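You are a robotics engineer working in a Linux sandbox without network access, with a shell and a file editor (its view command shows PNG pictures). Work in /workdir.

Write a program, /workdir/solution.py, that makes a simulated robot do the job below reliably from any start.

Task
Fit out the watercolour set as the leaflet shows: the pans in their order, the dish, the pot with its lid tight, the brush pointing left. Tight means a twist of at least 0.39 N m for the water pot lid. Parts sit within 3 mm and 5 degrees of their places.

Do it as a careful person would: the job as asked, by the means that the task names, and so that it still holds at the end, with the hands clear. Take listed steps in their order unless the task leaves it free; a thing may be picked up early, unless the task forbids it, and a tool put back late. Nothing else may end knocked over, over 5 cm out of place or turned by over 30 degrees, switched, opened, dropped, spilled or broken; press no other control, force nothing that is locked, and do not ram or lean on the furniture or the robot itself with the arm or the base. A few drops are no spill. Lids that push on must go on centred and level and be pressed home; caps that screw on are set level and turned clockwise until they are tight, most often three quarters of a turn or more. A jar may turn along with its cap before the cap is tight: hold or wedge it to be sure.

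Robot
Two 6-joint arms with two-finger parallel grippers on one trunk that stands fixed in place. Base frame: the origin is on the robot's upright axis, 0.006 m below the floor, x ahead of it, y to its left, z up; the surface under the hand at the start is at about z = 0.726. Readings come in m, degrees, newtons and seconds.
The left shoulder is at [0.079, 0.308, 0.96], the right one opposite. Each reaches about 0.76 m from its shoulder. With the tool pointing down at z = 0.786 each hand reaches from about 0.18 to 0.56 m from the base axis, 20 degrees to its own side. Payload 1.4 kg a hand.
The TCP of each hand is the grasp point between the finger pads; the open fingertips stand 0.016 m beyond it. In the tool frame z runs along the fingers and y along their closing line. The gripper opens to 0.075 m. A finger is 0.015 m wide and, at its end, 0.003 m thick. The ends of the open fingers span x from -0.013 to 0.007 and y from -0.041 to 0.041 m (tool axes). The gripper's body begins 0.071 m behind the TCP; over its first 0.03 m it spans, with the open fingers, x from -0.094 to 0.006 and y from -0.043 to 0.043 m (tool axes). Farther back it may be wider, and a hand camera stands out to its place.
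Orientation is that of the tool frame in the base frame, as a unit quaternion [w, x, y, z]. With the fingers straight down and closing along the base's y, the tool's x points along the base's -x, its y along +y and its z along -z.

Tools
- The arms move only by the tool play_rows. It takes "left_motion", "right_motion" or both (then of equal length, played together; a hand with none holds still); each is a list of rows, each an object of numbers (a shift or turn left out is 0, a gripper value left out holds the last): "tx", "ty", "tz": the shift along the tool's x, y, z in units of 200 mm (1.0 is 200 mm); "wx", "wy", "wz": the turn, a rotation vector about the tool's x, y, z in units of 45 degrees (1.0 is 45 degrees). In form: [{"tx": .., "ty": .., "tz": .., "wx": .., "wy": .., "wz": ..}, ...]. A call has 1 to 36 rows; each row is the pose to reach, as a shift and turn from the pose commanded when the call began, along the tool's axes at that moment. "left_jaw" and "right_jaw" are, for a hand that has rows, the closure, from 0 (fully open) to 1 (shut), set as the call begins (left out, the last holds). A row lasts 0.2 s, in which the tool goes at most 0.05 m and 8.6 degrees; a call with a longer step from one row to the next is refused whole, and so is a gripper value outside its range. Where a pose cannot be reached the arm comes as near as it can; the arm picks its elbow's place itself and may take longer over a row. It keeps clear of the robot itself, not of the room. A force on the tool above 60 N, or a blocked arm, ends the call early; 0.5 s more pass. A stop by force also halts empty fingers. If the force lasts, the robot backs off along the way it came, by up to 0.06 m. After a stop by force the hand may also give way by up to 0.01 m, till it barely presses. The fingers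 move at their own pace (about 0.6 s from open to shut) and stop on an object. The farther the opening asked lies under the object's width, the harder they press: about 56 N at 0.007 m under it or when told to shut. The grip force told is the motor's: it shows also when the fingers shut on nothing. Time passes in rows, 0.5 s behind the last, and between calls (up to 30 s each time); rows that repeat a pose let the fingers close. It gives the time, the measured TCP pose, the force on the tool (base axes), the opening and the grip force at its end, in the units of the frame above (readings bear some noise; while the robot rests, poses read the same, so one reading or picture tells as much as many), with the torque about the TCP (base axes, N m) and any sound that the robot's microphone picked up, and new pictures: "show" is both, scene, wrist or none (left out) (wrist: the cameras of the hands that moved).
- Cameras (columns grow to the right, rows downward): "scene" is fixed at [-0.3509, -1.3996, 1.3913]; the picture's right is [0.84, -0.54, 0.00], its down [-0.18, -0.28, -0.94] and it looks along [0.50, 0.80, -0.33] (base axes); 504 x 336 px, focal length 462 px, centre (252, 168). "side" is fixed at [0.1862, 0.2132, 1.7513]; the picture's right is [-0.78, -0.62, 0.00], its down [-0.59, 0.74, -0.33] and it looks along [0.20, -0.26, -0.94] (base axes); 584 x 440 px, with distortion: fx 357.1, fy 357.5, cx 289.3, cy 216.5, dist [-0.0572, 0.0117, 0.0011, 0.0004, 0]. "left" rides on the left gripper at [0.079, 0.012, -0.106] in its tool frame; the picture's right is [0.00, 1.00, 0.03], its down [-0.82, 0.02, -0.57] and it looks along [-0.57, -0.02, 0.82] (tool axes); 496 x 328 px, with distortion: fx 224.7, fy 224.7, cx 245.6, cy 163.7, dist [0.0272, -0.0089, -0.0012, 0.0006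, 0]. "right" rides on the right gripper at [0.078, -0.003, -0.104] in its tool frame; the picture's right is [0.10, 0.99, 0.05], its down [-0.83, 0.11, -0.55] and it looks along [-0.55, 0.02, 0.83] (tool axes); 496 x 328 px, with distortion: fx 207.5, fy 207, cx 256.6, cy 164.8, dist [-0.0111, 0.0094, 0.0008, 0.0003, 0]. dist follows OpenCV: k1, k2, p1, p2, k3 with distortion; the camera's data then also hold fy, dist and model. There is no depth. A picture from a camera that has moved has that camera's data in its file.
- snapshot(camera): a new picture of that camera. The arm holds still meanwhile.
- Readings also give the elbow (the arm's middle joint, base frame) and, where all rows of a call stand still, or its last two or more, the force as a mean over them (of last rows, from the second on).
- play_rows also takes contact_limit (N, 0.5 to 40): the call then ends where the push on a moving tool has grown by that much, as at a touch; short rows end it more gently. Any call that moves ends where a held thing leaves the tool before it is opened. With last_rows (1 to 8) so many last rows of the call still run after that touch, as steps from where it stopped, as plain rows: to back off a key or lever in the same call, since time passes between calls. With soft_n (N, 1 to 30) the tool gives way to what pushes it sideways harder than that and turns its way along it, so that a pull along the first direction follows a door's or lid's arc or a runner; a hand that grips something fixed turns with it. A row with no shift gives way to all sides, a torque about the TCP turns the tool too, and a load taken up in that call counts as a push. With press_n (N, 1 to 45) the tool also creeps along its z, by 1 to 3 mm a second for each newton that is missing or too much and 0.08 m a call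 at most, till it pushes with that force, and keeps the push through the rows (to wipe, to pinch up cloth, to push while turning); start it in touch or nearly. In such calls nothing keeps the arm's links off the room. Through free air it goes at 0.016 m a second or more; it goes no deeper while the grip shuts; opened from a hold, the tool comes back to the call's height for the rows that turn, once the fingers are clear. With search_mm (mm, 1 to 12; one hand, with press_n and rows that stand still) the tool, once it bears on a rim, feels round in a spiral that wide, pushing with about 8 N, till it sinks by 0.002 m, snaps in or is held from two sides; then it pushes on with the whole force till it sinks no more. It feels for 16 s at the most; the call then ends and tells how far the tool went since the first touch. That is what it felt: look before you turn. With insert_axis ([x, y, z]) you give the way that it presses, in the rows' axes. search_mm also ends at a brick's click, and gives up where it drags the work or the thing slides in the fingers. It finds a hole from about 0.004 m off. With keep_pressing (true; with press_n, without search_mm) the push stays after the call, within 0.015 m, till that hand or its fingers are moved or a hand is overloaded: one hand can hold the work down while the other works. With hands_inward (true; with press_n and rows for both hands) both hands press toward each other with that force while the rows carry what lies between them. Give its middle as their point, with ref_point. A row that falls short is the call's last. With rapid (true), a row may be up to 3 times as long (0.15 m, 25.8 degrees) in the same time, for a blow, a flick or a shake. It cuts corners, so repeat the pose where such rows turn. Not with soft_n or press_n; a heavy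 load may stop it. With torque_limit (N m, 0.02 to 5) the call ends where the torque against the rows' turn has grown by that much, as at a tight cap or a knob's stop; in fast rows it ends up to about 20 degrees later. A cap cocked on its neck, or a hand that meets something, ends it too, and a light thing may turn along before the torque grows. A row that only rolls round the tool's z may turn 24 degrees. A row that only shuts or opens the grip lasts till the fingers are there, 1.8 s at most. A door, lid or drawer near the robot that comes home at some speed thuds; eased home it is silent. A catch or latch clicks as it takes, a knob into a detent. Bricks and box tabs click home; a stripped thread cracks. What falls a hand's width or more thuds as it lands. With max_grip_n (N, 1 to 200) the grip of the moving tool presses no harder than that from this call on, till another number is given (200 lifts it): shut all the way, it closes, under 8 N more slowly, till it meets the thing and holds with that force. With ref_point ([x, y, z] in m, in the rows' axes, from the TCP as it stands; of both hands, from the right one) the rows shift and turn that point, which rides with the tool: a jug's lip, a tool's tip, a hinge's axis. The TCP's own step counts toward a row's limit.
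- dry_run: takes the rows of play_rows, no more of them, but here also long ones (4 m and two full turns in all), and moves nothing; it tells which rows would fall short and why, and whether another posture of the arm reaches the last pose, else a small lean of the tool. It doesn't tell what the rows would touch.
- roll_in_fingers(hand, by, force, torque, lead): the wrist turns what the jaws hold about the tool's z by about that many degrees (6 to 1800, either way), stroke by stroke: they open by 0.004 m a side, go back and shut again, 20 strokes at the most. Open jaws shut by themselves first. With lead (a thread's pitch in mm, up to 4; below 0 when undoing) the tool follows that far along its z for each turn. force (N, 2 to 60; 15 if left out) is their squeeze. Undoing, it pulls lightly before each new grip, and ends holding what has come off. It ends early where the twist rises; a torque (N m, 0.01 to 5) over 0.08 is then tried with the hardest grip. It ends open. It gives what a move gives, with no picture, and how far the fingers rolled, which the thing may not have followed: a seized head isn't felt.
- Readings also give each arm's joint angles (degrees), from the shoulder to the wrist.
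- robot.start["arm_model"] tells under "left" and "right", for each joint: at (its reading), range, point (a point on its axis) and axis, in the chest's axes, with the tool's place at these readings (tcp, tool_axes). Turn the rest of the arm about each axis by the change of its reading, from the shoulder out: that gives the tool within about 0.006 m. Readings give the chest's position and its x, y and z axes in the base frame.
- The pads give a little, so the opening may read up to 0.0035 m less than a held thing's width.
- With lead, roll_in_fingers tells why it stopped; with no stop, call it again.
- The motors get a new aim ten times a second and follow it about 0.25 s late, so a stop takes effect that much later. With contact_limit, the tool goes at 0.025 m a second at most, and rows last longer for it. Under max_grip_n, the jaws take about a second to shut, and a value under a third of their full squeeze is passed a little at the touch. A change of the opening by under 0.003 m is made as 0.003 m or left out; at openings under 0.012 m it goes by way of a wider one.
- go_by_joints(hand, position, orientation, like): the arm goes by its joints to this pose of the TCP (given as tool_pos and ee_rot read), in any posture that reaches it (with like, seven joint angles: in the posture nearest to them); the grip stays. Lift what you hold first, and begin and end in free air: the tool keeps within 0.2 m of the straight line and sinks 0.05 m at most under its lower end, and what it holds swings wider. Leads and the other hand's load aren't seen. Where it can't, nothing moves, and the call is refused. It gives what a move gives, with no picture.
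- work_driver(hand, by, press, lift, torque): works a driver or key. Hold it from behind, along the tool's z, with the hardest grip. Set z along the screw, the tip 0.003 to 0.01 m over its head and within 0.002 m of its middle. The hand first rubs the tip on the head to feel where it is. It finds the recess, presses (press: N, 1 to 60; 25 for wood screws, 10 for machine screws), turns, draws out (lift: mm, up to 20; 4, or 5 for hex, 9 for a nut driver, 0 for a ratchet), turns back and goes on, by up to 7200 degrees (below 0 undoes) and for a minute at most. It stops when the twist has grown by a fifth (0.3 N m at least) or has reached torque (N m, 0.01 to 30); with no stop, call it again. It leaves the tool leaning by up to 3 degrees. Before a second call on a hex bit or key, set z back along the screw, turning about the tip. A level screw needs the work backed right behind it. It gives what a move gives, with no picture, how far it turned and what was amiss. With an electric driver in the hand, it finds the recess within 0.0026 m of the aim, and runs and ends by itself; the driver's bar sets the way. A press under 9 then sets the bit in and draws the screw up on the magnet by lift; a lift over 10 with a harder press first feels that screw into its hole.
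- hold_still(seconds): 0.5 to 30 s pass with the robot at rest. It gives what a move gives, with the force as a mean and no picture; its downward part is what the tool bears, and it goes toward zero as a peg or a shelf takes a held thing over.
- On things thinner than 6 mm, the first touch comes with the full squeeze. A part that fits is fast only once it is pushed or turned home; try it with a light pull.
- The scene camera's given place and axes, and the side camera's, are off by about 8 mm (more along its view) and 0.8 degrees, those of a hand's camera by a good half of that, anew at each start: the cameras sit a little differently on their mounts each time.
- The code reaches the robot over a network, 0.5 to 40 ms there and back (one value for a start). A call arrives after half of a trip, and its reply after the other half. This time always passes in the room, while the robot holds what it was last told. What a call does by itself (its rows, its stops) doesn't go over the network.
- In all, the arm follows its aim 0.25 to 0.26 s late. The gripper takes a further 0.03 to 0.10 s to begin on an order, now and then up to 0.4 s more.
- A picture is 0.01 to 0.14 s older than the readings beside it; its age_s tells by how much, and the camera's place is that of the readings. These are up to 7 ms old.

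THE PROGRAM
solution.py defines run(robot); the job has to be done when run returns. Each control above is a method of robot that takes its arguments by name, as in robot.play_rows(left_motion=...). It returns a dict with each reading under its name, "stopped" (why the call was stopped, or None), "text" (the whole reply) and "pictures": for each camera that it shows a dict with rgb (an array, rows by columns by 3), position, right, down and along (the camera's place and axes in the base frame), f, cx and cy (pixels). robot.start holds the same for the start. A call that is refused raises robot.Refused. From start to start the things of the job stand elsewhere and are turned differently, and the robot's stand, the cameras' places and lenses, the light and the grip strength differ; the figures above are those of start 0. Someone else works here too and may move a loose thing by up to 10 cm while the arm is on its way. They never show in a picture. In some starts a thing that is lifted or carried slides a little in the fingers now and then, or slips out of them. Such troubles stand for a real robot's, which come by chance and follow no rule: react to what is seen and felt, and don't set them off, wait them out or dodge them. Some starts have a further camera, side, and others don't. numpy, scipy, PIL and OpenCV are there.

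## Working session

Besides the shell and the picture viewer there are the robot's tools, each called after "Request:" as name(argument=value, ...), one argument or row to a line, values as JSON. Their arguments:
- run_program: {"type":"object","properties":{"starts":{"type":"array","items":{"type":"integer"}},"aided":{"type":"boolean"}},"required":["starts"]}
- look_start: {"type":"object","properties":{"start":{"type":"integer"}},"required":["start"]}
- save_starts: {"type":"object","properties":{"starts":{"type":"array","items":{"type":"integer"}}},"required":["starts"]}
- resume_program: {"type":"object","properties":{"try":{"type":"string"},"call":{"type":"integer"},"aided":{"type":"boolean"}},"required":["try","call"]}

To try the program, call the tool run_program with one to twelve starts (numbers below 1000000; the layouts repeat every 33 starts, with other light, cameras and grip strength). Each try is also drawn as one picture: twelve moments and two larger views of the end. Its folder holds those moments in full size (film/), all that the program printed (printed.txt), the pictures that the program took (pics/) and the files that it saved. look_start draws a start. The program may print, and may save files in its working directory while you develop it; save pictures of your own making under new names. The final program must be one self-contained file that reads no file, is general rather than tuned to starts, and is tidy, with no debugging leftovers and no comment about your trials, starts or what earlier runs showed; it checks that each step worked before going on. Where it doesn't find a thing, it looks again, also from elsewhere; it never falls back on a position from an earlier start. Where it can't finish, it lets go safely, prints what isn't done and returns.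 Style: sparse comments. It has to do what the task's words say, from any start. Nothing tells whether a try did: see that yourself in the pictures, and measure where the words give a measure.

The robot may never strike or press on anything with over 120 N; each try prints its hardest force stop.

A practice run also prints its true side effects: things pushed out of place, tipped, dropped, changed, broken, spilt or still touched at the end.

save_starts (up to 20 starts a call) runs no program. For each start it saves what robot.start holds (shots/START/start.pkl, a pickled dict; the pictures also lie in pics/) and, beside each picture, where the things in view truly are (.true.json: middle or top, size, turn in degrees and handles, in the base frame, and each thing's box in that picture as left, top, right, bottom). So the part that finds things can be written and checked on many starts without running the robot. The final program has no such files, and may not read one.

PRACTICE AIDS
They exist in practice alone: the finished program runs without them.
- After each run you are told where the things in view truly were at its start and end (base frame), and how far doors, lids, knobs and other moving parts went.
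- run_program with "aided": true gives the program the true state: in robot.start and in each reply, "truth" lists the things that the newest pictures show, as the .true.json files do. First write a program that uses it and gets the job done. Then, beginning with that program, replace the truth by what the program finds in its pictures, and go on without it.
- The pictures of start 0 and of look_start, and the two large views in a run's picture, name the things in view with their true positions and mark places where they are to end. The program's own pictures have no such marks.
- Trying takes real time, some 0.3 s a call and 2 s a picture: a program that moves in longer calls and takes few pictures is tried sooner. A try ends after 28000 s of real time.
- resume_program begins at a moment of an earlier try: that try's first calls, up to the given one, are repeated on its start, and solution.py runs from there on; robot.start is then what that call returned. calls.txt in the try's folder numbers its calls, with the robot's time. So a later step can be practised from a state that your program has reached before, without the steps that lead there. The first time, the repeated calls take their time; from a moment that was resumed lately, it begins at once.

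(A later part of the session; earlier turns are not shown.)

```bash
cd /workdir/dev && cat src/20_kin.py src/30_edges.py src/40_shapes.py
```

```text
# ---------------------------------------------------------------- kinematics

DOWN = np.diag([-1.0, 1.0, -1.0])


class Chain:
    """Base yaw, three parallel pitch joints, wrist yaw and wrist roll."""

    def __init__(self, model, chest):
        self.used = [i for i, a in enumerate(model["axis"]) if norm(a) > 0.5]
        pick = lambda key: np.array(model[key], float)[self.used]
        self.at, self.limits = pick("at") * DEG, pick("range") * DEG
        self.points, self.axes = apply(chest, pick("point")), unit(pick("axis") @ chest[:3, :3].T)
        self.tool = chest @ pose(squared(model["tool_axes"]).T, model["tcp"])
        square = self.at.copy()
        square[4] = self.limits[4].mean()
        self.tool, self.points, self.axes = self.walk(square)
        self.at = square
        a, p = self.axes, self.points
        self.wrist = p[4] + a[4] * np.dot(p[5] - p[4], a[4])
        self.wrist_in_tool = apply(inv(self.tool), self.wrist)
        self.outward = np.cross(a[1], EZ)
        self.base = p[0]

    def walk(self, q):
        T, points, axes = np.eye(4), [], []
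        for p, a, d in zip(self.points, self.axes, q - self.at):
            points.append(apply(T, p))
            axes.append(T[:3, :3] @ a)
            R = rot(a * d)
            T = T @ pose(R, p - R @ p)
        return T @ self.tool, np.array(points), np.array(axes)

    def solve(self, T):
        """Joint angles for the pose, and the room (radians) to the nearest limit; below 0 it is out of reach."""
        a, p = self.axes, self.points
        wrist = apply(T, self.wrist_in_tool) - p[0]
        yaw = wrap(np.arctan2(wrist[1], wrist[0]) - np.arctan2(self.outward[1], self.outward[0]))
        back = rot(-yaw * EZ)
        frame = np.column_stack([self.outward, a[1], EZ])
        flat = lambda v: complex(v @ frame[:, 0], -v @ EZ)
        R = back @ T[:3, :3] @ self.tool[:3, :3].T
        v = R @ a[5]
        d5 = np.arcsin(np.clip(v @ a[1], -1, 1)) * np.sign(np.cross(a[4], a[5]) @ a[1])
        pitch = np.angle(flat(v) / flat(a[5]))
        rest = rot(-a[4] * d5) @ rot(-a[1] * pitch) @ R @ a[4]
        d6 = np.arctan2(np.cross(a[4], rest) @ a[5], a[4] @ rest)
        goal = flat(back @ wrist + p[0] - p[1]) - flat(self.wrist - p[3]) * np.exp(1j * pitch)
        upper, fore = flat(p[2] - p[1]), flat(p[3] - p[2])
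        stretch = (abs(goal) ** 2 - abs(upper) ** 2 - abs(fore) ** 2) / (2 * abs(upper) * abs(fore))
        bend = np.arccos(np.clip(stretch, -1, 0.995))
        d3 = bend - np.angle(fore / upper)
        d2 = np.angle(goal / (upper + fore * np.exp(1j * d3)))
        q = self.at + np.array([yaw * np.sign(a[0][2]), d2, d3, pitch - d2 - d3, d5, d6])
        q[[0, 3, 5]] = wrap(q[[0, 3, 5]])
        room = min(np.min(q - self.limits[:, 0]), np.min(self.limits[:, 1] - q))
        return q, min(room, 1.5 * (0.99 - stretch))

    def nearest(self, T, more=0):
        """The pose with the joints turned on by more, as far as they go."""
        return self.walk(np.clip(self.solve(T)[0] + more, *self.limits.T))[0]
# ---------------------------------------------------------------- edge fitting
# An edge model has one row per sample: point, tangent, direction to the inner side,
# the change of colour on going inward (zero: any), a label, and whether it is a glossy outline.

DARKER, LIGHTER, ANY = -np.ones(3) / 3, np.ones(3) / 3, np.zeros(3)
BLEED = 0.5  # Blur moves an edge toward its darker side, by about this many pixels at full contrast.


def edges(points, tangent, inward, change, label=0):
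    out = np.zeros((len(points), 14))
    out[:, :3], out[:, 3:6], out[:, 6:9], out[:, 9:12], out[:, 12] = points, tangent, inward, change, label
    return out


def line(a, b, inward, change, step, label=0, trim=0.0):
    a, b = np.asarray(a, float), np.asarray(b, float)
    along, length = unit(b - a), norm(b - a) - 2 * trim
    n = max(1, int(round(length / step)))
    return edges(a + np.outer(trim + (np.arange(n) + 0.5) / n * length, along), along, inward, change, label)


def ring(centre, radius, change, n=36, label=0):
    a = np.arange(n) * 2 * np.pi / n
    out = np.column_stack([np.cos(a), np.sin(a), 0 * a])
    return edges(np.asarray(centre) + radius * out, np.cross(EZ, out), -out, change, label)


def rectangle(centre, hx, hy, change, step, label=0, trim=0.0):
    corners = np.asarray(centre) + np.array([[hx, hy, 0], [-hx, hy, 0], [-hx, -hy, 0], [hx, -hy, 0]])
    return np.vstack([line(corners[i], corners[(i + 1) % 4], inward, change, step, label, trim)
                      for i, inward in enumerate((-EY, EX, EY, -EX))])


def facing(model, eye):
    """How squarely an upright outer wall at each sample faces the eye (below 0: away from it)."""
    return -np.sum(model[:, 6:9] * unit(eye - model[:, :3]), 1)


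def scaled(model, k, origin=0.0):
    model = np.vstack(model) if isinstance(model, list) else model.copy()
    model[:, :3] = model[:, :3] * k + origin
    return model


def glossy(model, blur=1.0):
    """A glossy body mirrors the ground along its outline, so its width in a picture tells little."""
    return np.column_stack([model[:, :13], np.ones(len(model)) * blur])


def drawn(view, model, T):
    """Where the samples fall in the picture, their normals there, and which can be seen."""
    C = inv(view.T) @ T
    P = apply(C, model[:, :3])
    uv = view.lens(P)
    along = unit(view.lens(P + 1e-4 * model[:, 3:6] @ C[:3, :3].T) - uv)
    inward = view.lens(P + 1e-4 * model[:, 6:9] @ C[:3, :3].T) - uv
    normal = along[:, ::-1] * [1, -1]
    normal *= np.where(np.sum(normal * inward, 1) < 0, -1, 1)[:, None]
    return uv, normal, view.sees(uv, 3) & (P[:, 2] > 0.03)


def find_edges(view, model, T, reach):
    """For each sample the likeliest edge along its normal, with that edge's strength and its step in brightness."""
    uv, normal, seen = drawn(view, model, T)
    steps = np.arange(-np.ceil(2 * reach) - 2, np.ceil(2 * reach) + 3) / 2
    grid = uv[:, None] + steps[:, None] * normal[:, None]
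    side = normal[:, None, ::-1] * [1, -1]
    colour = sum(view.sample(grid + k * side) for k in (-1, 0, 1)) / 3
    change, steps = colour[:, 2:] - colour[:, :-2], steps[1:-1]
    response = np.where(model[:, 9:12].any(1)[:, None], np.einsum("nkc,nc->nk", change, model[:, 9:12]),
                        norm(change) / 1.7)
    response /= colour.mean((1, 2))[:, None] + 30
    left, mid, right = response[:, :-2], response[:, 1:-1], response[:, 2:]
    peaks = np.where((mid >= left) & (mid > right), np.maximum(mid, 0), 0)
    k = np.argmax(peaks * np.exp(-0.5 * (steps[1:-1] / (0.7 * reach)) ** 2), 1)
    i = np.arange(len(k))
    bend = np.minimum(left[i, k] - 2 * mid[i, k] + right[i, k], -1e-6)
    offset = steps[1:-1][k] + np.clip(0.25 * (left[i, k] - right[i, k]) / bend, -0.5, 0.5)
    target = uv + offset[:, None] * normal
    outer, inner = [view.sample(target + d * normal).mean(1) + 5 for d in (-1.5, 1.5)]
    return target, normal, peaks[i, k] * seen, (inner - outer) / (inner + outer), seen


def sweep(view, model, T, moves):
    """How well the model matches the picture when shifted by each of the moves."""
    uv, normal, seen = drawn(view, model, T)
    near = (np.abs(uv - view.c) < [view.w * 0.62, view.h * 0.62]).all(1)
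    near &= np.cumsum(near) % max(1, near.sum() // 130) == 0
    if near.sum() < 5:
        return np.zeros(len(moves))
    model, normal = model[near], normal[near]
    scores = []
    for some in np.array_split(moves, len(moves) // 1000 + 1):
        uv = view.project(apply(T, model[:, :3])[None] + some[:, None])
        change = sum(view.sample(uv, view.slopes()[k]) * normal[:, k, None].astype(np.float32) for k in (0, 1))
        response = np.where(model[:, 9:12].any(1), np.einsum("mnc,nc->mn", change, model[:, 9:12]), norm(change) / 2.5)
        scores.append((np.tanh(response / 0.06) * view.sees(uv)).mean(1))
    return np.concatenate(scores)


class Fit:
    """support is the share of the samples that lie on edges; least is that share in the worst direction."""

    def __init__(self, T, support=0.0, least=0.0, count=0, closeness=0.0, data=None):
        self.T, self.support, self.least, self.count, self.closeness, self.data = T, support, least, count, closeness, data


def likely_starts(view, shape, T, search, turns, plane):
    """The few shifts within the plane, and turns, of T at which the shape matches best."""
    model = shape(apply(inv(T), view.T[:3, 3]))
    seen = drawn(view, model, T)[2]
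    middle = apply(T, model[seen, :3].mean(0)) if seen.any() else T[:3, 3]
    step = max(1.5 * norm(middle - view.T[:3, 3]) / view.f[0], search / 16)
    span = np.arange(-np.ceil(search / step), np.ceil(search / step) + 1) * step
    moves = np.array([(x, y) for x in span for y in span if np.hypot(x, y) <= search + step / 2]) @ plane[:3, :2].T
    starts = [shift(middle) @ turn(EZ * a) @ shift(-middle) @ T for a in turns]
    scores = np.array([sweep(view, shape(apply(inv(start), view.T[:3, 3])), start, moves) for start in starts])
    score = scores.max(0) - 0.02 * (norm(moves) / search) ** 2
    least = score.max() - 0.35 * abs(score.max())
    for _ in range(3):
        if score.max() >= least:
            i = score.argmax()
            yield shift(moves[i]) @ starts[scores[:, i].argmax()]
            score[norm(moves - moves[i]) < 3.1 * step] = -np.inf


def pull_onto_edges(view, shape, T, prior, sigma, reaches):
    axes = block_diag(prior[:3, :3], prior[:3, :3], 1, 1)
    weight_prior, usual = axes / np.r_[sigma, 0.1, 1.5] ** 2 @ axes.T, np.array([BLEED, 0])
    bias = usual
    for reach in reaches:
        model = shape(apply(inv(T), view.T[:3, 3]))
        target, normal, strength, contrast, seen = find_edges(view, model, T, reach)
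        good = strength > 0.012
        if good.sum() < 8:
            return Fit(T)
        expected = normal[seen].T @ normal[seen] + 0.1 * np.eye(2)
        P, normal, target = model[good, :3], normal[good], target[good]
        trust, biased = np.minimum(strength[good] / 0.07, 1.0), np.column_stack([contrast, model[:, 13]])[good]
        for _ in range(4):
            W = apply(T, P)
            now = view.project(W)
            error = np.sum((target - now) * normal, 1) + biased @ bias
            J = np.column_stack([np.sum((view.project(W + 1e-5 * e) - now) * normal, 1) for e in np.eye(3)]) / 1e-5
            J = np.hstack([J, np.cross(W - T[:3, 3], J), -biased])
            w = trust / (1 + (error / (0.35 * reach)) ** 2) / 0.6 ** 2
            d = np.linalg.solve(J.T @ (J * w[:, None]) + weight_prior,
                                J.T @ (w * error) - weight_prior @ np.r_[gap_between(prior, T), bias - usual])
            T, bias = nudge(T, d), bias + d[6:]
        error = error - J @ d
    agree = (np.abs(error) < 0.9) & (trust > 0.3)
    closeness = np.exp(-2 * error[agree] ** 2).sum() / seen.sum()
    least = np.linalg.eigvals(np.linalg.solve(expected, normal[agree].T @ normal[agree])).real.min()
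    return Fit(T, agree.sum() / seen.sum(), least, int(agree.sum()), closeness, (model[good], target, error, trust))


def closest(fits):
    return max(fits, key=lambda fit: fit.closeness * min(fit.count, 30))


def fit_pose(view, shape, T, sigma, search=0.0, turns=(0,), reaches=(3, 2, 1.5), plane=np.eye(4)):
    """Fit shape(eye), an edge model, to the picture; sigma tells how far its pose may lie from T, in T's axes."""
    starts = likely_starts(view, shape, T, search, turns, plane) if search else [T]
    return closest(pull_onto_edges(view, shape, start, T, sigma, reaches) for start in starts)
# ---------------------------------------------------------------- shapes (mm, at scale 1)

FINGER_OUTER = np.array([[6.3, 2.3, 16], [6.4, 3.4, 10], [6.7, 5.07, 0], [6.85, 6.23, -8], [7, 7.75, -14],
                         [7.2, 12.24, -25], [7.5, 17.33, -38], [7.7, 21, -48], [7.7, 22, -64]])
FINGER_INNER = np.array([[6.3, 0, 16], [-5.4, 0, 16], [-9.4, 0, 12], [-19.6, 0, 0], [-28.2, 0, -14],
                         [-37.4, 0, -28], [-60, 0, -45], [-95, 0, -52]])

HOLDER_X, HOLDER_Y, HOLDER_Z = 135.0, 84.75, 21.0
POCKET_PITCH, POCKET_X, POCKET_Y, POCKET_ROW = 31.87, 14.0, 21.72, 50.15
DISH_SEAT, DISH_SEAT_R = (-53.1, -17.4), 26.7
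POT_SEAT, POT_SEAT_R = (53.1, -17.4), 21.8
CRADLE_XS, CRADLE_Y, CRADLE_Z = (-27.1, 65.7), -68.55, 13.5
BRASSIER = np.array([0.2, 0.6, -0.7])


def finger_outlines(gap):
    for side in (-1, 1):
        yield side, *[(part + [0, gap / 2 / MM, 0]) * [1, side, 1] for part in (FINGER_OUTER, FINGER_INNER)]


def finger_shape(gap):
    parts = []
    for side, outer, inner in finger_outlines(gap):
        parts += [line(outer[i], outer[i + 1], -side * EY, DARKER, norm(outer[i] - outer[i + 1]) / 5) for i in range(6)]
        parts += [line(inner[i], inner[i + 1], side * EY, DARKER, norm(inner[i] - inner[i + 1]) / 4) for i in range(5)]
        parts.append(edges([(outer[0] + inner[0]) / 2] * 4, EY, -EZ, DARKER))
    return scaled(parts, MM)


def blank(view, points, margin=2):
    """Mark the part of the picture that these points cover as hidden."""
    hull = cv2.convexHull(np.rint(view.project(points)).astype(np.int32))
    cv2.fillConvexPoly(view.free, hull, 0)
    cv2.polylines(view.free, [hull], True, 0, 2 * margin)


def blank_gripper(view, tool, gap):
    for _, outer, inner in finger_outlines(gap):
        blank(view, apply(tool, np.vstack([outer[:5], inner]) * MM))
        blank(view, apply(tool, np.vstack([outer[4:], inner[4:]]) * MM))
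    wide = gap / 2 / MM + 26
    blank(view, apply(tool, np.array(list(itertools.product((-90, 8), (-wide, wide), (-63, -95)))) * MM))


def pocket_middle(i):
    return np.array([(i - 3.5) * POCKET_PITCH, POCKET_ROW, 0])


def holder_shape(eye, k):
    """The holder's frame lies in its top face, with the pockets toward +y and the dish toward -x."""
    top = rectangle((0, 0, 0), HOLDER_X, HOLDER_Y, ANY, 2.5, 20, 3)
    wall = facing(top, eye / k)
    foot = top[wall > 0.03]
    foot[:, 2], foot[:, 9:12], foot[:, 12] = -HOLDER_Z, DARKER, 21
    top[wall > 0, 9:12] = LIGHTER
    parts = [top[(wall < 0.02) | (wall > 0.25)], foot]
    parts += [rectangle(pocket_middle(i), POCKET_X, POCKET_Y, DARKER, 5, i, 3) for i in range(8)]
    parts += [ring((*DISH_SEAT, 0), DISH_SEAT_R, DARKER, 54, 8), ring((*POT_SEAT, 0), POT_SEAT_R, DARKER, 48, 9)]
    for x, side in itertools.product(CRADLE_XS, (-1, 1)):
        floor, post = np.array([x + 4 * side, CRADLE_Y, 7.6]), np.array([x, CRADLE_Y + 9.5 * side, CRADLE_Z])
        post = line(post - 3 * EX, post + 3 * EX, -side * EY, BRASSIER, 1.2, 10)
        parts += [line(floor - 5 * EY, floor + 5 * EY, -side * EX, BRASSIER, 1.5, 10), post[facing(post, eye / k) < 0.05]]
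    return scaled(parts, k)


WHITER, TEALER = np.array([0.25, 0.2, 0.55]), np.array([-1.0, 0.3, 0.6])
PAN_X, PAN_Y, PAN_Z = 13.52, 21.22, 13.6
DISH_R, DISH_Z = 26.04, 17.36
LID_R, LID_Z = 21.6, 12.53
POT_R, POT_Z, JAR_Z = 21.22, 48.2, 52.0
DISH_PROFILE = np.array([[0.5, DISH_R], [16.5, 25.8]])  # depth under the top, radius
LID_PROFILE = np.array([[0.3, LID_R], [LID_Z, LID_R]])
POT_PROFILE = np.array([[0.1, 17.8], [8, 17], [17, POT_R], [45, 21]])
FOOT_PROFILE = np.array([[0, 19.6], [1.6, 21], [30, POT_R]])
BRUSH_R = 5.55
BRUSH_PROFILE = np.array([[-96.4, 0.2], [-88, 4.2], [-80, 5.4], [-72, 5.9], [-65.5, 4.7], [-34.4, 4.95], [10, 5.5],
                          [45, 5.2], [70, 4.55], [96.4, 2.4]])
BOARD_X, BOARD_Y, BOARD_Z, REST_Z = 125.0, 337.5, 8.8, 14.5


def paint_shape(eye, k, ink):
    paint = rectangle((0, 0, 0), 11.52, 19.38, ink, 1.6, 0, 1.5)
    paint[facing(paint, eye / k) > 0, 2] = -0.3
    return scaled(paint, k)


def pan_shape(eye, k, ink):
    shell = rectangle((0, 0, -0.3), PAN_X, PAN_Y, WHITER, 2.2, 1, 2)
    wall = facing(shell, eye / k)
    shell[wall > 0.05, :3] += 0.3 * shell[wall > 0.05, 6:9] - 12.45 * EZ
    parts = [shell[wall > -0.45]]
    for sx, sy in itertools.product((-1, 1), repeat=2):
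        shows_side, shows_end = sx * eye[0] > PAN_X * k, sy * eye[1] > PAN_Y * k
        if shows_side != shows_end:
            parts.append(line((sx * PAN_X, sy * PAN_Y, 0), (sx * (PAN_X - 0.3), sy * (PAN_Y - 0.3), -13),
                              -sy * EY if shows_side else -sx * EX, WHITER, 1.6, 2, 1.5))
    return np.vstack([paint_shape(eye, k, ink), scaled(parts, k)])


def backlit_pan_shape(eye, k, ink):
    """Against the light the walls are dark, and glare whitens the far side of the paint."""
    model = pan_shape(eye, k, ink)
    top = scaled(rectangle((0, 0, -0.1), PAN_X, PAN_Y, LIGHTER, 1.8, 3, 1.5), k)
    walls = model[(model[:, 12] > 0) & (model[:, 2] < -k)]
    walls[:, 9:12] = DARKER
    return np.vstack([model[(model[:, 12] == 0) & (facing(model, eye) > -0.3)], top, walls])


def silhouette(profile, eye, change, label=0, n=72):
    """The outline of a turned body, as seen from somewhere above it."""
    depth = np.linspace(profile[0, 0], profile[-1, 0], 40)
    radius = np.interp(depth, *profile.T)
    out = ring((0, 0, 0), 1, ANY, 180)[np.arange(181) % 180, :3]
    i = np.argmax((radius - (out @ eye)[:, None]) / (max(eye[2], 1) + depth), 1)
    P = out * radius[i, None] - np.outer(depth[i], EZ)
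    walked = np.r_[0, np.cumsum(norm(np.cross(np.diff(P, axis=0), unit(eye))))]
    at = lambda t: np.column_stack([np.interp((np.arange(n) + t) / n * walked[-1], walked, c) for c in P.T])
    return edges(at(0.5), unit(at(1) - at(0)), -unit(at(0.5) * [1, 1, 0]), change, label)


def dish_shape(eye, k):
    lip = ring((0, 0, -0.5), 25.86, WHITER, 60)
    return scaled([ring((0, 0, -0.5), 22.9, -WHITER, 60), lip[facing(lip, eye / k) > 0.2],
                   silhouette(DISH_PROFILE, eye / k, WHITER)], k)


def shaded_dish_shape(eye, k):
    """Under the gripper the far side of the lip turns grey, and the wall mirrors the ground."""
    inner, outer = ring((0, 0, -0.5), 22.9, -WHITER, 72), ring((0, 0, -0.5), 25.9, WHITER, 72)
    wall, body = facing(outer, eye / k), silhouette(DISH_PROFILE, eye / k, ANY, 1, 48)
    outer[wall < -0.15, 9:12] = ANY
    return scaled([inner[(wall > -0.15) | (np.arange(72) % 4 == 0)], outer, glossy(body[body[:, 2] < -8])], k)


def lid_shape(eye, k, change=DARKER):
    return scaled(silhouette(LID_PROFILE, eye / k, change), k)


def glossy_lid_shape(eye, k):
    """Glare can make the lid's top lighter than the holder, and lighter than the lid's own wall."""
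    top = ring((0, 0, -0.2), LID_R - 0.2, LIGHTER, 36, 1)
    return np.vstack([lid_shape(eye, k, ANY), scaled(top[facing(top, eye / k) > 0.2], k)])


def pot_shape(eye, k):
    """The glaze mirrors the ground near the foot, so only the lip and the sides are of use."""
    body, mouth = silhouette(POT_PROFILE, eye / k, TEALER, 1, 84), ring((0, 0, 0), 14.88, DARKER, 48)
    wall = facing(mouth, eye / k)
    return scaled([mouth, ring((0, 0, -0.1), 17.87, TEALER, 48, 1)[wall < -0.25],
                   ring((0, 0, 0), 17.55, LIGHTER, 48, 1)[wall > 0.3], glossy(body[np.abs(body[:, 2] + 28) < 11])], k)


def jar_shape(eye, k):
    down = (JAR_Z - POT_Z) * EZ
    body = silhouette(POT_PROFILE, eye / k + down, TEALER, 1, 84)
    return np.vstack([glossy_lid_shape(eye, k), scaled(glossy(body[np.abs(body[:, 2] + 32) < 8]), k, -down * k)])


def foot_shape(eye, k):
    """The pot seen from below, in a frame that lies in its bottom and points down."""
    body = silhouette(FOOT_PROFILE, eye / k, (-0.7, -0.1, -0.2), 0, 96)
    return scaled(body[body[:, 2] > -29], k)


def brush_shape(eye, k):
    """The brush's x runs from the hair to the end of the handle. What is seen at a low angle gets few samples."""
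    toward, red = unit(eye * [0, 1, 1]), (0.5, -0.9, -0.1)
    across, off = np.cross(EX, toward), norm(eye[1:]) / k
    first, last, *marks = np.arctan2(np.array([-92, 94, -65.5, -34.4, 96.2]) - eye[0] / k, off)
    even = eye[0] / k + off * np.tan(np.linspace(first, last, 48))
    parts = []
    for xs, change, label in ((even[even > -32], red, 0), (even[even < -67], DARKER, 1)):
        radius = np.interp(xs, *BRUSH_PROFILE.T)
        parts += [glossy(edges(np.outer(xs, EX) + np.outer(radius * side, across), EX, -side * across, change, label),
                         30 * radius / np.hypot(xs - eye[0] / k, off)) for side in (-1, 1)]
    counts = np.rint(16 * (np.cos(marks) / np.cos(marks).max()) ** 3).astype(int)
    for n, (x, radius, inward, change) in zip(counts, ((-65.5, 4.7, -EX, DARKER), (-34.4, 5, EX, red), (96.2, 1, -EX, red))):
        a = np.linspace(-0.6, 0.6, n)[:, None]
        out = np.cos(a) * toward + np.sin(a) * across
        parts.append(edges(x * EX + radius * out, np.cross(EX, out), inward, change, 2))
    return scaled(parts, k)


def board_shape(eye, k):
    return scaled(rectangle((0, 0, 0), BOARD_X, BOARD_Y, (0.8, 0.1, 0.1), 8, 0, 5), k)
```

```bash
cd /workdir/dev && cat src/50_detect.py; cat dbg.py; cat exp12.py
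```

```text
# ---------------------------------------------------------------- finding things

TABLE_X, TABLE_Y = np.arange(0.05, 0.9, 6 * MM), np.arange(-0.7, 0.7, 6 * MM)


def redness(image):
    return np.log((image[..., 0] + 8) / (image[..., 1] + 8))


def refine_holder(view, T, k, shape):
    """Pull the outline onto the picture from far off, then try the inner edges both ways round."""
    def outline(eye):
        model = holder_shape(eye, k)
        model = model[(model[:, 12] == 21) | (model[:, 12] == 20) & ~model[:, 9:12].any(1)]
        model[:, 9:12] = (0.55, -1.0, 0.0)
        return model

    loose = spread(30, 5)
    T = fit_pose(view, outline, T, loose / 4, reaches=(14, 10, 7, 5)).T
    fits = [fit_pose(view, shape, T @ turn(EZ * a), loose, 8 * MM, reaches=(4, 3, 3, 2, 1.5)) for a in (0, np.pi)]
    return max(fits, key=lambda fit: fit.support)


def whole_holder(fit, seats=(8, 9)):
    """The empty round seats have to agree, or the fit could be a pocket off."""
    if fit.support < 0.68 or fit.count < 150:
        return False
    model, _, error, trust = fit.data
    return all(np.sum((model[:, 12] == seat) & (np.abs(error) < 0.9) & (trust > 0.3)) >= 12 for seat in seats)


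def find_slabs(evidence, z, half, least=0.22):
    """Poses of a rectangle that covers the evidence, one for each direction, the best first."""
    cell = TABLE_X[1] - TABLE_X[0]
    n = int(norm(half) / cell) + 6
    X, Y = np.meshgrid(*[np.arange(-n, n + 1) * cell] * 2)
    found = []
    for a in np.arange(-90, 90, 4) * DEG:
        out = np.maximum(np.abs(X * np.cos(a) + Y * np.sin(a)) - half[0], np.abs(Y * np.cos(a) - X * np.sin(a)) - half[1])
        kernel = (out < 0) - 1.0 * ((out > 8 * MM) & (out < 32 * MM))
        score = cv2.filter2D(evidence.astype(np.float32), -1, kernel.astype(np.float32), borderType=cv2.BORDER_CONSTANT)
        i, j = np.unravel_index(score.argmax(), score.shape)
        found.append((score[i, j] / np.abs(kernel).sum(), pose(rot(EZ * a), (TABLE_X[j], TABLE_Y[i], z))))
    return [T for score, T in sorted(found, key=lambda f: -f[0]) if score > least]


def find_holder(view, z, k, shape, seats):
    image, valid = view.plan(shift(0, 0, z), TABLE_X, TABLE_Y)
    if valid.sum() < 500:
        return None
    red, light = redness(image), image.mean(2)
    pale = np.median(red[valid & (light >= np.percentile(light[valid], 92))])
    brown = np.clip((red - np.clip(pale, -0.05, 0.12) - 0.11) / 0.08, -1, 1) * valid
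    fits = (refine_holder(view, T, k, shape) for T in find_slabs(brown, z, np.array([HOLDER_X, HOLDER_Y]) * k)[:3])
    return next((fit for fit in fits if whole_holder(fit, seats)), None)


def find_board(views, z, k):
    """It is warmer and lighter than the table around it."""
    votes, count = 0, 0
    for view in views:
        image, valid = view.plan(shift(0, 0, z), TABLE_X, TABLE_Y)
        warm = (redness(image) + 0.4 * np.log(image[..., 0] + 8)) * valid
        around = cv2.blur(warm, (15, 15)) / (cv2.blur(valid * 1.0, (15, 15)) + 1e-6)
        votes, count = votes + valid * np.tanh((warm - around) / 0.1), count + valid
    return next(iter(find_slabs(votes / (count + 1), z, np.array([BOARD_X, BOARD_Y]) * k, 0.1)), None)


def board_rays(view, board, k):
    """A few lines of sight (camera axes) that graze the board's edges, each with its edge sample."""
    fit = fit_pose(view, lambda eye: board_shape(eye, k), board, np.r_[[6 * MM] * 3, [0.6 * DEG] * 3],
                   reaches=(12, 8, 5, 3, 2))
    if fit.count < 15:
        return []
    model, target, error, trust = fit.data
    out = []
    for inward in (EX, -EX, EY, -EY):
        good = np.flatnonzero((model[:, 6:9] @ inward > 0.5) & (np.abs(error) < 0.6) & (trust > 0.6))
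        for i in good[[1, -2]] if len(good) > 9 else ():
            out.append((view.rays(target[i]) @ view.T[:3, :3], model[i, :3] / k, model[i, 3:6]))
    return out


def spots(view, model, plane, xs, ys, yaws, least, count):
    """The best places of a flat edge model in the picture laid onto a plane."""
    image, valid = view.plan(plane, xs, ys)
    change, cell = model[0, 9:12], xs[1] - xs[0]
    grey = cv2.GaussianBlur(image @ change.astype(np.float32), (0, 0), 0.7)
    level = cv2.blur(image.mean(2), (7, 7)) + 30
    gx, gy = [cv2.Sobel(grey, cv2.CV_32F, *d) / 8 / level * valid for d in ((1, 0), (0, 1))]
    size = np.sqrt(gx * gx + gy * gy + 0.012 ** 2)
    pad = int(norm(model[:, :2]).max() / cell) + 2
    maps = [np.pad(cv2.dilate(np.maximum((gx * float(np.cos(a)) + gy * float(np.sin(a))) / size, 0) ** 4, None), pad)
            for a in np.arange(24) * 15 * DEG]
    rows = model[::max(1, len(model) // 32)]
    best, best_yaw = np.zeros((2,) + grey.shape, np.float32)
    for yaw in yaws:
        R, score = rot(EZ * yaw), np.zeros_like(best)
        for row in rows:
            x, y = np.rint(R[:2] @ row[:3] / cell).astype(int) + pad
            normal = R @ row[6:9] * np.sign(row[9:12] @ change)
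            score += maps[round(np.arctan2(normal[1], normal[0]) / (15 * DEG)) % 24][y:y + len(ys), x:x + len(xs)]
        best_yaw[score > best] = yaw
        best = np.maximum(best, score)
    peaks = np.argwhere((best >= cv2.dilate(best, np.ones((15, 15)))) & (best > least * len(rows)))
    return [plane @ pose(rot(EZ * best_yaw[i, j]), (xs[j], ys[i], 0))
            for i, j in sorted(peaks, key=lambda p: -best[tuple(p)])[:count]]


def colours_at(view, T, points):
    uv = view.project(apply(T, points[:, :3]))
    return view.sample(uv)[view.sees(uv) | (view.sees(uv).sum() < 9)]


def looks_like_pan(view, T, k):
    paint = colours_at(view, T, rectangle((0, 0, 0), 6, 13, ANY, 3) * k)
    rim = colours_at(view, T, rectangle((0, 0, 0), PAN_X - 0.5, PAN_Y - 0.5, ANY, 3) * k).min(1)
    return paint.std(0).mean() < 0.05 * view.white and np.percentile(rim, 65) > 0.5 * view.white


def looks_like_dish(view, T, k):
    glaze = colours_at(view, T, np.vstack([ring((0, 0, 0), r, ANY, 16) for r in (6, 15, 24)]) * k)
    return np.percentile(glaze.min(1), 15) > 0.4 * view.white and np.median(glaze.min(1) / glaze.max(1)) > 0.74


def looks_like_pot(view, T, k):
    red, green, blue = np.median(colours_at(view, T, np.vstack([ring((0, 0, z), 10, ANY, 16) for z in (0, -20)]) * k), 0)
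    return min(green, blue) > 1.25 * red + 4 and 0.65 < (blue + 3) / (green + 3) < 1.5


def looks_like_lid(view, T, k):
    top = colours_at(view, T, np.vstack([ring((0, 0, 0), r, ANY, 16) for r in (6, 15)]) * k)
    return top.std(0).mean() < 0.05 * view.white and np.ptp(top.mean(0)) < 0.3 * top.mean() + 6


def looks_like_brush(view, T, k):
    handle, hair = [colours_at(view, T, line(a * EX, b * EX, EY, ANY, 1.5) * k) for a, b in ((-28, 80), (-84, -68))]
    hair = np.median(hair, 0)
    return np.percentile(redness(handle), 20) > max(0.25, redness(hair)) and hair.mean() < 0.55 * view.white


PAINTS = {"yellow": (1.0, 0.92, 0.38), "orange": (0.98, 0.62, 0.3), "red": (0.88, 0.22, 0.24),
          "purple": (0.6, 0.28, 0.74), "blue": (0.22, 0.4, 0.82), "green": (0.3, 0.7, 0.35),
          "brown": (0.58, 0.34, 0.23), "black": (0.25, 0.25, 0.25)}


def paint_costs(tints):
    """How unlike each paint (rows) each of the tints (columns) is. A tint is a colour divided by white."""
    def features(c):
        chroma = c - c.mean(1, keepdims=True)
        return np.hstack([chroma / (norm(chroma)[:, None] + 0.1), c])
    return norm(features(np.array(list(PAINTS.values())))[:, None] - features(np.array(tints))) ** 2


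def tint_of(view, T, k):
    paint = np.median(colours_at(view, T, rectangle((0, 0, 0), 6, 13, ANY, 3) * k), 0)
    return paint / view.hand.white


def sightings(view, part, ground, k, possible):
    """Fits of all that looks like this part, standing on ground of about that height."""
    middle = view.on_plane((view.c[0], 0.4 * view.h), ground + max(part.height, 12) * k)
    span = np.arange(-180, 181) * np.clip(norm(middle - view.T[:3, 3]) / 200, 0.8 * MM, 1.6 * MM)
    flat = part.outline(EZ, k)
    yaws = np.arange(0, part.period, 3.5 / max(part.half)) if part.period else [0.0]
    found = []
    for T in spots(view, flat[flat[:, 12] == 0], shift(middle), span, span, yaws, 0.45, part.tries):
        if not possible(view, T[:3, 3]):
            continue
        fits = [fit_pose(view, lambda eye: part.outline(eye, k), start, spread(8, np.array([7, 7, 10])), max(part.half) * k / 4)
                for start in part.guesses(view, T, k)]
        fit = max(fits, key=lambda fit: fit.count)
        whole = min(len(flat), len(part.outline(apply(inv(fit.T), view.T[:3, 3]), k)))
        if fit.count > 0.62 * whole and fit.support > 0.72 and fit.least > part.plain and part.check(view, fit.T, k):
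            found.append(fit)
    return found


def read_panel(view, sheet):
    """The tints of the eight pans in the leaflet's view from above, left to right, if the picture shows it."""
    xs, ys = np.arange(-0.3, 0.42, 2.5 * MM), np.arange(-0.03, 0.3, 2.5 * MM)
    for k in (0.36 * MM, 0.33 * MM, 0.39 * MM):
        frame = scaled(rectangle((0, 0, 0), HOLDER_X, HOLDER_Y, DARKER, 9, 0, 6), k)
        for T in spots(view, frame, sheet, xs, ys, np.array([-4, 0, 4]) * DEG, 0.55, 4):
            fit = fit_pose(view, lambda eye: frame, T, np.r_[[20 * MM] * 3, [8 * DEG] * 3], reaches=(5, 3, 2, 1.5))
            pans = np.array([pocket_middle(i) for i in range(8)])
            uv = view.project(apply(fit.T, np.vstack([pans, [(*DISH_SEAT, 0), (*POT_SEAT, 0), (0, 0, 0)]]) * k))
            light = view.sample(uv).mean(1)
            if fit.count > 0.8 * len(frame) and view.sees(uv).all() and light[8] > 1.6 * max(light[9:]):
                return np.mean([colours_at(view, fit.T, (pans + y * EY) * k) for y in (-8, 0, 8)], 0) / light[8]
    return None


# ---- development only
import pickle as _pickle, time as _time, traceback as _tb
np.set_printoptions(precision=2, suppress=True, linewidth=200)
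_LOG, _TXT = [], []
U = np.array([MM] * 3 + [DEG] * 3)
def note(*a):
    _TXT.append('#%d ' % (len(_LOG) - 1) + ' '.join(' '.join(('%.3g' % x if isinstance(x, float) else str(x)).split()) for x in a))
_look = Hand.look
def _look2(self):
    v = _look(self)
    v.rec = dict(png=cv2.imencode('.png', v.rgb)[1], hand=self.name, reading=v.reading, gap=v.gap, T=v.T, tool=v.tool, fits=[],
                 reply={k: x for k, x in self.reply.items() if k not in ('pictures', 'text')}, cmd=self.command)
    _LOG.append(v.rec)
    return v
Hand.look = _look2
_fit = fit_pose
def fit_pose(view, shape, T, *a, **k):
    f = _fit(view, shape, T, *a, **k)
    if hasattr(view, 'rec'):
        uv, _, seen = drawn(view, shape(apply(inv(f.T), view.T[:3, 3])), f.T)
        view.rec['fits'].append((uv[seen].astype(np.float32), f.support, f.T, T))
    return f
_follow = Handler.follow
def _follow2(self, view, part, *a, **k):
    f = dict(name=part.name, prior=part.T, holder=self.holder, board=self.board, args=(a, k), T=part.T)
    view.rec.setdefault('follow', []).append(f); view.rec['k'] = self.k
    out = _follow(self, view, part, *a, **k); f['T'] = part.T
    return out
Handler.follow = _follow2
class _Spy:
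    def __init__(s, r): s._r = r; s.n = 0; s.truth = []
    def __getattr__(s, n):
        a = getattr(s._r, n)
        if n in ('start', 'Refused'): return a
        def call(**k):
            r = a(**k); s.n += 1
            if r.get('truth'): s.truth = r['truth']
            extra = [l for l in r['text'].split('\n') if not l.startswith(('left_', 'right_', 'time', 'chest', 'taken', 'left joints', 'right joints', 'truth', 'stops so far', 'stopped in'))]
            if r['stopped'] or extra: note('CALL', s.n, n, r['stopped'], ' | '.join(extra)[:400])
            return r
        return call
_run = run
def run(robot):
    t = _time.time()
    try: _run(_Spy(robot))
    except Exception: note(_tb.format_exc()); print(_tb.format_exc()[-600:])
    note('real time', _time.time() - t, 'cpu', _time.process_time())
    _pickle.dump([dict(robot.start)] + _LOG, open('log.pkl', 'wb'))
    open('notes.txt', 'w').write('\n'.join(_TXT) + '\n')
def st(tag, hand):
    hand.look()
    T = {t['name']: t for t in getattr(hand.robot, 'truth', [])}; r = hand.reply; o = 'left' if hand.name == 'right' else 'right'
    g = lambda n: (T[n]['centre'], T[n]['yaw'], T[n]['tilt']) if n in T else (0, 0, 0)
    p, l = g('water pot'), g('water pot lid')
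    note('ST', tag, 'Mz', float(np.dot(r[hand.name + '_ft_torque'], (hand.reading @ list(hand.carried.values())[0])[:3, 2])), 'F', r[hand.name + '_contact_force'], r[o + '_contact_force'], r[o + '_ft_torque'][2], 'lag', gap_between(hand.command, hand.reading)[5] / DEG, 'pot', p[1:], 'rel', (l[1] - p[1]) % 360, 'call', hand.robot.n)
import pickle
def run(robot):
    job = Job(robot); rng = np.random.default_rng(int(robot.start['left_tool_pos'][0] * 1e4))
    job.calibrate(); out = []
    for hand in job.hands: job.park(hand)
    for n in range(40):
        hand = job.hands[n % 2]
        y = hand.side * rng.uniform(-0.2, 0.5); p = np.array([0.2, y, job.table + rng.uniform(0.015, 0.13)])
        T = hand.facing(p, rng.uniform(-30, 25) * DEG, rng.uniform(-100, 100) * DEG)
        T = nudge(T, np.r_[0, 0, 0, rng.normal(0, 10, 2) * DEG, 0])
        reads = [shift(x - 0.2, 0, 0) @ T for x in np.arange(0.32, 0.145, -0.005)]
        rows = [dict(zip(("tx", "ty", "tz", "wx", "wy", "wz"), np.round(gap_between(np.eye(4), inv(hand.command) @ r) / ROW_UNITS, 3).tolist())) for r in reads]
        try: txt = robot._r.dry_run(**{hand.name + '_motion': rows})
        except robot.Refused as e: txt = str(e)
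        out.append((hand.name, reads, txt))
    pickle.dump(out, open('dry.pkl', 'wb'))
    names = {'dish': 'mixing dish', 'pot': 'water pot', 'lid': 'water pot lid', 'brush': 'red paint brush'}
    def true_of(part): return {t['name']: t for t in robot.truth}.get(names.get(part.name) or part.paint + ' paint pan')
    for i, pan in enumerate(job.pans): pan.rim = pocket_middle(i)
    known = {t['name']: t for t in robot.start['truth']}
    for part in job.parts:
        t = known.get(names.get(part.name) or part.paint + ' paint pan')
        if t: part.T = pose(rot(EZ * t['yaw'] * DEG), np.array(t['centre']) + EZ * t['size'][2] / 2 * (part is not job.brush))
    for part in job.parts[::-1]:
        if part.T is None or part in job.pans[4:]: continue
        for rep in range(2):
            try:
                job.take(part); hand = job.holding(part)
                cost, tool = job.easiest(hand, part, job.as_held(hand, part), job.target(part), 1)
                play, rows = hand.play, []
                hand.play = lambda r, o=None: rows.extend(r)
                try: job.travel(hand, hand.raised(tool if cost < 20 else hand.facing(np.r_[0.35, 0.1 * hand.side, job.table + 0.05]), 0.03))
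                finally: del hand.play
                j = int(rng.uniform(0.1, 0.75) * len(rows)) + 1
                hand.play(rows[:j]); z = (hand.T @ hand.carried[part])[2, 3] - part.height * job.k - job.table
                hand.carried.clear(); p = hand.T[:3, 3]
                hand.play(rows[j:j + 4] + rows[j:j + 4][-1:] * 3, hand.gap + 0.012)
                hand.step(EZ * 0.04, 0.02)
                list(job.tour(hand, [hand.aimed(np.r_[p[:2], job.table], 0.28)]))
                t = true_of(part); note('DROP', part.name, z * 1000, t and (t['centre'], t['tilt']))
                if not t: part.T = None; break
                part.T = pose(rot(EZ * t['yaw'] * DEG), np.array(t['centre']) + EZ * part.height * job.k / 2 * (part is not job.brush))
                if t['tilt'] > 8 and part is not job.brush:
                    list(job.tour(hand, [hand.aimed(np.array(t['centre']), *a) for a in ((0.24, -30), (0.24, 30), (0.17, 0), (0.17, 60, 20))]))
                    break
            except Trouble as e:
                note('TROUBLE', e)
                for hand in job.hands:
                    with contextlib.suppress(Trouble): job.back_off(hand); job.give_up(part)
                break
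```

```bash
cd /workdir/dev && for s in 0 1 4 5 7 8 9 10 11 12 13; do [ -f ../runs/023_start$s/notes.txt ] && { echo "== $s: $(cat ../runs/023_start$s/printed.txt | cut -c1-80)"; grep TROUBLE ../runs/023_start$s/notes.txt | cut -c1-70 | head -14 | tr '\n' ';' | sed 's/TROUBLE //g'; echo; }; done; cat n.sh; cat tplan.py; cat sm.py
```

```text
== 0: The set is fitted out.
#193 the brown pan doesn't go in;
== 5: Not done: orange pan
#66 left hand: it fell short;#70 left hand: it fell short;#74 left hand: it fell short;#191 left hand: it fell short;#195 left hand: it fell short;#199 left hand: it fell short;#203 left hand: it fell short;#207 left hand: it fell short;
== 7: The set is fitted out.
#160 the green pan doesn't go in;
== 8: The set is fitted out.
#193 left hand: it fell short;#195 left hand: it fell short;#197 left hand: stopped in row 6 (left hand): the held thing l;
== 9: The set is fitted out.
#258 the lid doesn't go in;
== 10: Not done: brush
#187 the holder isn't where it was;#190 left hand: it fell short;#191 left hand: it fell short;#226 the holder isn't where it was;#230 the holder isn't where it was;#340 the holder isn't where it was;#344 the holder isn't where it was;#353 the holder isn't where it was;#356 the holder isn't where it was;#365 the holder isn't where it was;#369 the holder isn't where it was;#381 the holder isn't where it was;#384 the holder isn't where it was;
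== 11: Not done: pot, lid
#182 the fingers missed the black pan;#200 the black pan isn't in its pocket;#255 right hand: it fell short;#258 right hand: it fell short;#259 right hand: it fell short;#262 right hand: it fell short;#264 right hand: it fell short;#281 right hand: it fell short;#283 right hand: it fell short;#293 the holder isn't where it was;#295 right hand: it fell short;#312 the holder isn't where it was;#317 the holder isn't where it was;#326 the brush is out of reach;
== 12: The set is fitted out.
#104 the red pan doesn't go in;#232 the dish doesn't go in;#237 left hand: it fell short;#242 left hand: it fell short;
== 13: Not done: pot, lid, brush
#226 the pot isn't where it was;#234 right hand: stopped in row 9 (right hand): the held thing;#275 not found: pot;#316 not found: pot;#357 not found: pot;#398 not found: pot;#439 not found: pot;#480 not found: pot;#521 not found: pot;
# n.sh RUN from to [grep -v pattern] [width]
awk -v a=$2 -v b=$3 '{n=substr($1,2)+0} n>=a&&n<=b' /workdir/runs/$1/notes.txt | grep -v " miss " | grep -v "${4:-xxxx}" | sed 's/np.float64//; s/array//g; s/\(\.[0-9][0-9]\)[0-9]*/\1/g; s/[()]//g' | cut -c1-${5:-110}
from m import *
import m,time
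def truebench(s):
    class R: start=load(s)
    b=Planner(R); T=truth(s); b.k=k=scale_of(s)*MM
    t=T['watercolour work board']; b.board=pose(rot(EZ*(t['yaw']+90)*DEG),(*t['centre'][:2],t['foot_top_z'][0]+8.8*k))
    t=T['walnut paint holder']; b.holder=pose(rot(EZ*t['yaw']*DEG),np.array(t['centre'])+EZ*3.7*k)
    for i,p in enumerate(b.parts):
        t=T[{'dish':'mixing dish','pot':'water pot','lid':'water pot lid','brush':'red paint brush'}.get(p.name) or p.paint+' paint pan']
        p.T=pose(rot(EZ*t['yaw']*DEG),np.array(t['centre'])+EZ*t['size'][2]/2*(p is not b.brush))
        if i<8: p.rim=pocket_middle(i)
    return b
if __name__=='__main__':
  for s in range(int(sys.argv[1]),int(sys.argv[2])):
    b=truebench(s); t0=time.time(); out=[]
    def nt(*a): out.append('%s%d%s:%.1f%s'%(a[6][0],round(a[8]),'n' if 20<a[10]<30 else '',a[2],'>' if a[11] is not False else ' '))
    m.note=nt
    for p in b.parts:
        try:
            for _ in range(3):
                h,g,tool,spot=b.plan(p)
                if spot is None: break
                p.T=spot
        except Trouble: out.append('FAIL-%s '%p.name)
        p.T=b.holder@p.seat(b.k)
    print(s,''.join(out),'%.0fs'%(time.time()-t0),flush=True)
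# sm.py half RUN:idx,idx RUN:idx ... -> a.png  (final pose of followed parts)
from m import *
z=int(sys.argv[1]); o=[]
for a in sys.argv[2:]:
    run,idx=a.split(':'); run=run.replace('_','_start'); I=[]
    for t in idx.split(','):
        q=[int(x) for x in t.split('-')]; I+=range(q[0],q[-1]+1)
    st,L=recs(run)
    class R: start=st
    b=Job(R)
    for i in I:
        r=L[i]; v=mkview(st,r); mk=[]; tag=''
        for f in r.get('follow',[]):
            p=[p for p in b.parts+[b.jar] if p.name==f['name']][0]
            uv,_,seen=drawn(v,p.shape(apply(inv(f['T']),v.T[:3,3]),r['k']),f['T']); mk.append((uv[seen][::2],(0,255,0)))
            tr=[t for t in r['reply'].get('truth',[])+r.get('truth',[]) if t['name'].endswith(p.name.replace(' pan',' paint pan').replace('closed ',''))]
            tag=' est%.0f'%(slope(f['T'])/DEG)+(' true%d'%tr[-1]['tilt'] if tr else '')
        o.append(label(zoom(v.rgb,v.project(apply(v.tool,[0,0,0.016])),(z,z*0.75),160/z,mk) if z else zoom(v.rgb,(248,150),(248,150),0.75,mk),'%s %d%s'%(run.split('start')[1],i,r['hand'][0])+tag))
save('a',grid(o,min(5,len(o))))
```

```bash
cd /workdir/dev && sh n.sh 024_1 44 57 miss 170 | head -50; cat m.py | head -60
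```

```text
import pickle, numpy as np, cv2, sys
def load(s): return pickle.load(open(f'/workdir/shots/{s}/start.pkl','rb'))
def save(n,im): cv2.imwrite(f'/workdir/dev/{n}.png',im[...,::-1] if im.ndim==3 else im)
def grid(ims,c):
    h=max(i.shape[0] for i in ims); w=max(i.shape[1] for i in ims)
    r=(len(ims)+c-1)//c
    o=np.zeros((r*h,c*w,3),np.uint8)
    for k,i in enumerate(ims):
        if i.ndim==2: i=np.dstack([i]*3)
        o[k//c*h:k//c*h+i.shape[0],k%c*w:k%c*w+i.shape[1]]=i
    return o
import json,glob
def truth(s):
    T={}
    for f in glob.glob(f'/workdir/shots/{s}/pics/*.true.json'):
        for t in json.load(open(f))['things']: T[t['name']]=t
    return T
np.set_printoptions(precision=3,suppress=True,linewidth=170)
def src(*names):
    return '\n\n'.join(open(f).read() for f in sorted(glob.glob('/workdir/dev/src/*.py')) if not names or any(n in f for n in names))
for _f in sorted(glob.glob('/workdir/dev/src/*.py')): exec(compile(open(_f).read(),_f,'exec'))
def log(run): return pickle.load(open(glob.glob(f'/workdir/runs/{run}*/log.pkl')[0],'rb'))
def u8(a): return np.clip(a,0,255).astype(np.uint8)
def readT(r,h): return pose(from_quaternion(r[h+'_ee_rot']),r[h+'_tool_pos'])
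def zoom(im,c,half,k,marks=(),gain=1.0):
    hx,hy=(half,half) if np.isscalar(half) else half
    M=np.array([[k,0,(hx-c[0])*k],[0,k,(hy-c[1])*k]],float)
    o=u8(cv2.warpAffine(im,M,(int(2*hx*k),int(2*hy*k)),flags=cv2.INTER_CUBIC)*gain)
    for uv,col in marks:
        for p in np.reshape(uv,(-1,2)):
            if np.abs(p).max()<5000: cv2.circle(o,tuple(np.rint((M@np.r_[p,1])*16).astype(int).tolist()),18,col,-1,cv2.LINE_AA,4)
    return o
def label(im,t):
    cv2.putText(im,str(t),(3,14),0,0.5,(0,0,0),3); cv2.putText(im,str(t),(3,14),0,0.5,(255,255,0),1); return im
def gridlines(im,xs,ys,step=0.01):
    for a,ax in ((xs,0),(ys,1)):
        for g in np.arange(np.ceil(min(a)/step),np.floor(max(a)/step)+1)*step:
            i=int(np.argmin(abs(a-g)))
            if ax==0: im[::4,i]=(255,0,0); cv2.putText(im,'%d'%round(g*1000),(i+1,10),0,0.35,(0,0,255))
            else: im[i,::4]=(255,0,0); cv2.putText(im,'%d'%round(g*1000),(1,i-1),0,0.35,(0,0,255))
    return im
U=np.array([MM]*3+[DEG]*3)
def calviews(run):
    L=log(run); out=[]
    for h in('left','right'):
        rs=[r for r in L[1:] if r['hand']==h]
        op=[r for r in rs if r[h+'_finger_gap']>0.074]
        pic=dict(op[0]['pictures'][h]); pic['rgb']=u8(np.mean([r['pictures'][h]['rgb'] for r in op if r['tag']!='holder'],0))
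        v=View(pic); v.T=inv(readT(op[0],h))@v.T; g=op[0][h+'_finger_gap']
        mv=np.array(list(itertools.product(*[np.arange(-10,11)*MM]*3)))
        T=shift(mv[sweep(v,finger_shape(g),np.eye(4),mv).argmax()])
        f=fit_pose(v,lambda e:finger_shape(g),T,U*[4,4,4,.3,.3,.3]); M=inv(f.T)@v.T
        for r in rs:
            u=View(r['pictures'][h]); u.tool=readT(r,h); u.T=u.tool@M; u.M=M; u.r=r; u.hand=h; u.tag=r['tag']; u.gap=r[h+'_finger_gap']
            blank_gripper(u,u.tool,u.gap); out.append(u)
    return L[0],out
def scale_of(s): return truth(s)['watercolour work board']['size'][0]/0.675
def rundir(run): return sorted(glob.glob(f'/workdir/runs/*{run}'))[-1]
def recs(run):
    L=pickle.load(open(rundir(run)+'/log.pkl','rb')); return L[0],L[1:]awk: fatal: cannot open file `/workdir/runs/024_1/notes.txt' for reading: No such file or directory
```

```bash
cd /workdir/dev && sh n.sh 024_start1 44 57 "xxxx" 120 | head -50; sh n.sh 024_start16 45 56 "brush 0\|brush 1" 100 | head -20;  python3 sm.py 70 024_1:47,50,52,54,56 024_16:47,50,52,54,56 024_17:47,50,52,54,56
```

```text
#44 brush 0.83 0.76 73 [ 0.89 -0.47 -0.21 -0. 0. -0.01] loose 0 0
#44 reach 0 [ 3.74 -1.45 2.76 -0.06 -0.29 0.03]
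#45 brush 0.87 0.81 77 [-1.05 -0.36 0.05 -0. 0. -0.1 ] loose 0 0
#45 reach 0 [-3.09 0.78 -0.22 0.07 0.41 -0.23]
#46 brush 0.83 0.77 74 [-0.1 0.15 -0.34 -0. 0. -0.03] loose 0 0
#46 reach 0 [-0.21 -0.44 -0.21 -0.13 -0.05 0.07]
#46 gap 9.9 10.9
#47 brush 0.81 0.72 70 [ 0.43 -0.01 -0.22 -0. 0. 0.13] loose 0 1.21e-06
#48 DROP brush 59.9 [0.28, -0.15, 0.75], 143
#48 plan brush 0.00 0.00 0.00 0.00 left pitch 10 width 10.9 False
#49 brush 0.68 0.61 51 [ 6.06 9.53 1. -0. -0. 0.99] loose 0 0
#49 plan brush 0.00 0.00 0.00 0.00 left pitch 10 width 10.9 False
#50 brush 0.62 0.60 61 [ 4.73 -5.89 -1.97 0. 0. 0.59] loose 0 1.48e-06
#51 brush 0.81 0.79 75 [-0.72 -0.35 -4.21 0. -0. -0.57] loose 0 2.26e-06
#51 reach 17 [-0.68 -0.21 -5.26 0.13 0.3 -0.52]
#52 brush 0.78 0.69 70 [-0.95 -0.76 -1.2 0. 0. -0.39] loose 0 1.21e-06
#52 reach 17 [-0.55 -0.99 0.19 -0.02 0.17 -0.56]
#53 brush 0.71 0.59 64 [-0.46 -0.14 -1.1 0. 0. 0.05] loose 0 1.21e-06
#53 reach 0 [-0.86 -1.07 -5.52 -0.33 0.01 -0.41]
#54 brush 0.78 0.66 61 [-0.5 -0.21 -0.64 -0. -0. -0.21] loose 0 8.54e-07
#54 reach 0 [-1.05 -0.52 -5.46 -0.09 0.11 -0.39]
#55 brush 0.84 0.73 54 [-0.74 -0. -0.26 0. 0. 0.1 ] loose 0 1.21e-06
#55 reach 0 [-1.98 0.85 -5.59 0.14 0.2 -0.3 ]
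#56 brush 0.93 0.88 54 [ 0.76 0.55 -0.28 -0. -0. 0.04] loose 0 1.48e-06
#56 reach 0 [-1.58 0.72 -5.53 0.37 0.62 -0.06]
#57 brush 0.92 0.88 49 [ 0.73 0.26 -0.01 0. 0. 0.11] loose 0 0
#57 reach 0 [-1.68 0.84 -5.53 0.04 0.46 0.07]
#57 TROUBLE the brush is out of reach
#57 plan lid 0.00 0.00 0.00 0.00 right pitch 10 width 42.3 False
#45 reach 0 [ 0.06 -0.56 2.02 -0.17 0.12 -0.01]
#46 reach 0 [-0.67 -0.43 0.42 0.02 -0.01 -0.05]
#46 gap 9.9 10.7
#48 DROP brush 58.9 [0.60, -0.04, 0.74], 31
#50 reach 17 [-1.02 3.49 -0.13 0.3 0.11 0.14]
#51 reach 17 [-1.27 0.79 0.58 0.29 0.1 0.11]
#52 reach 0 [ 0.38 1.13 -5.7 -0.22 -0.06 -0.23]
#53 reach 0 [-1.46 -0.82 -6.04 -0.51 0.7 -1.34]
#54 reach 0 [-1.66 -1.14 -6.13 -0.78 0.56 -2.29]
#55 reach 0 [-2.2 -1.36 -6.18 -0.27 0.34 -0.15]
#56 reach 0 [-2.35 -0.8 -5.78 -0.46 0.55 0.53]
#56 TROUBLE the brush is out of reach
#56 plan lid 0.52 0.48 0.03 0.00 right pitch 0 width 41.5 False
```

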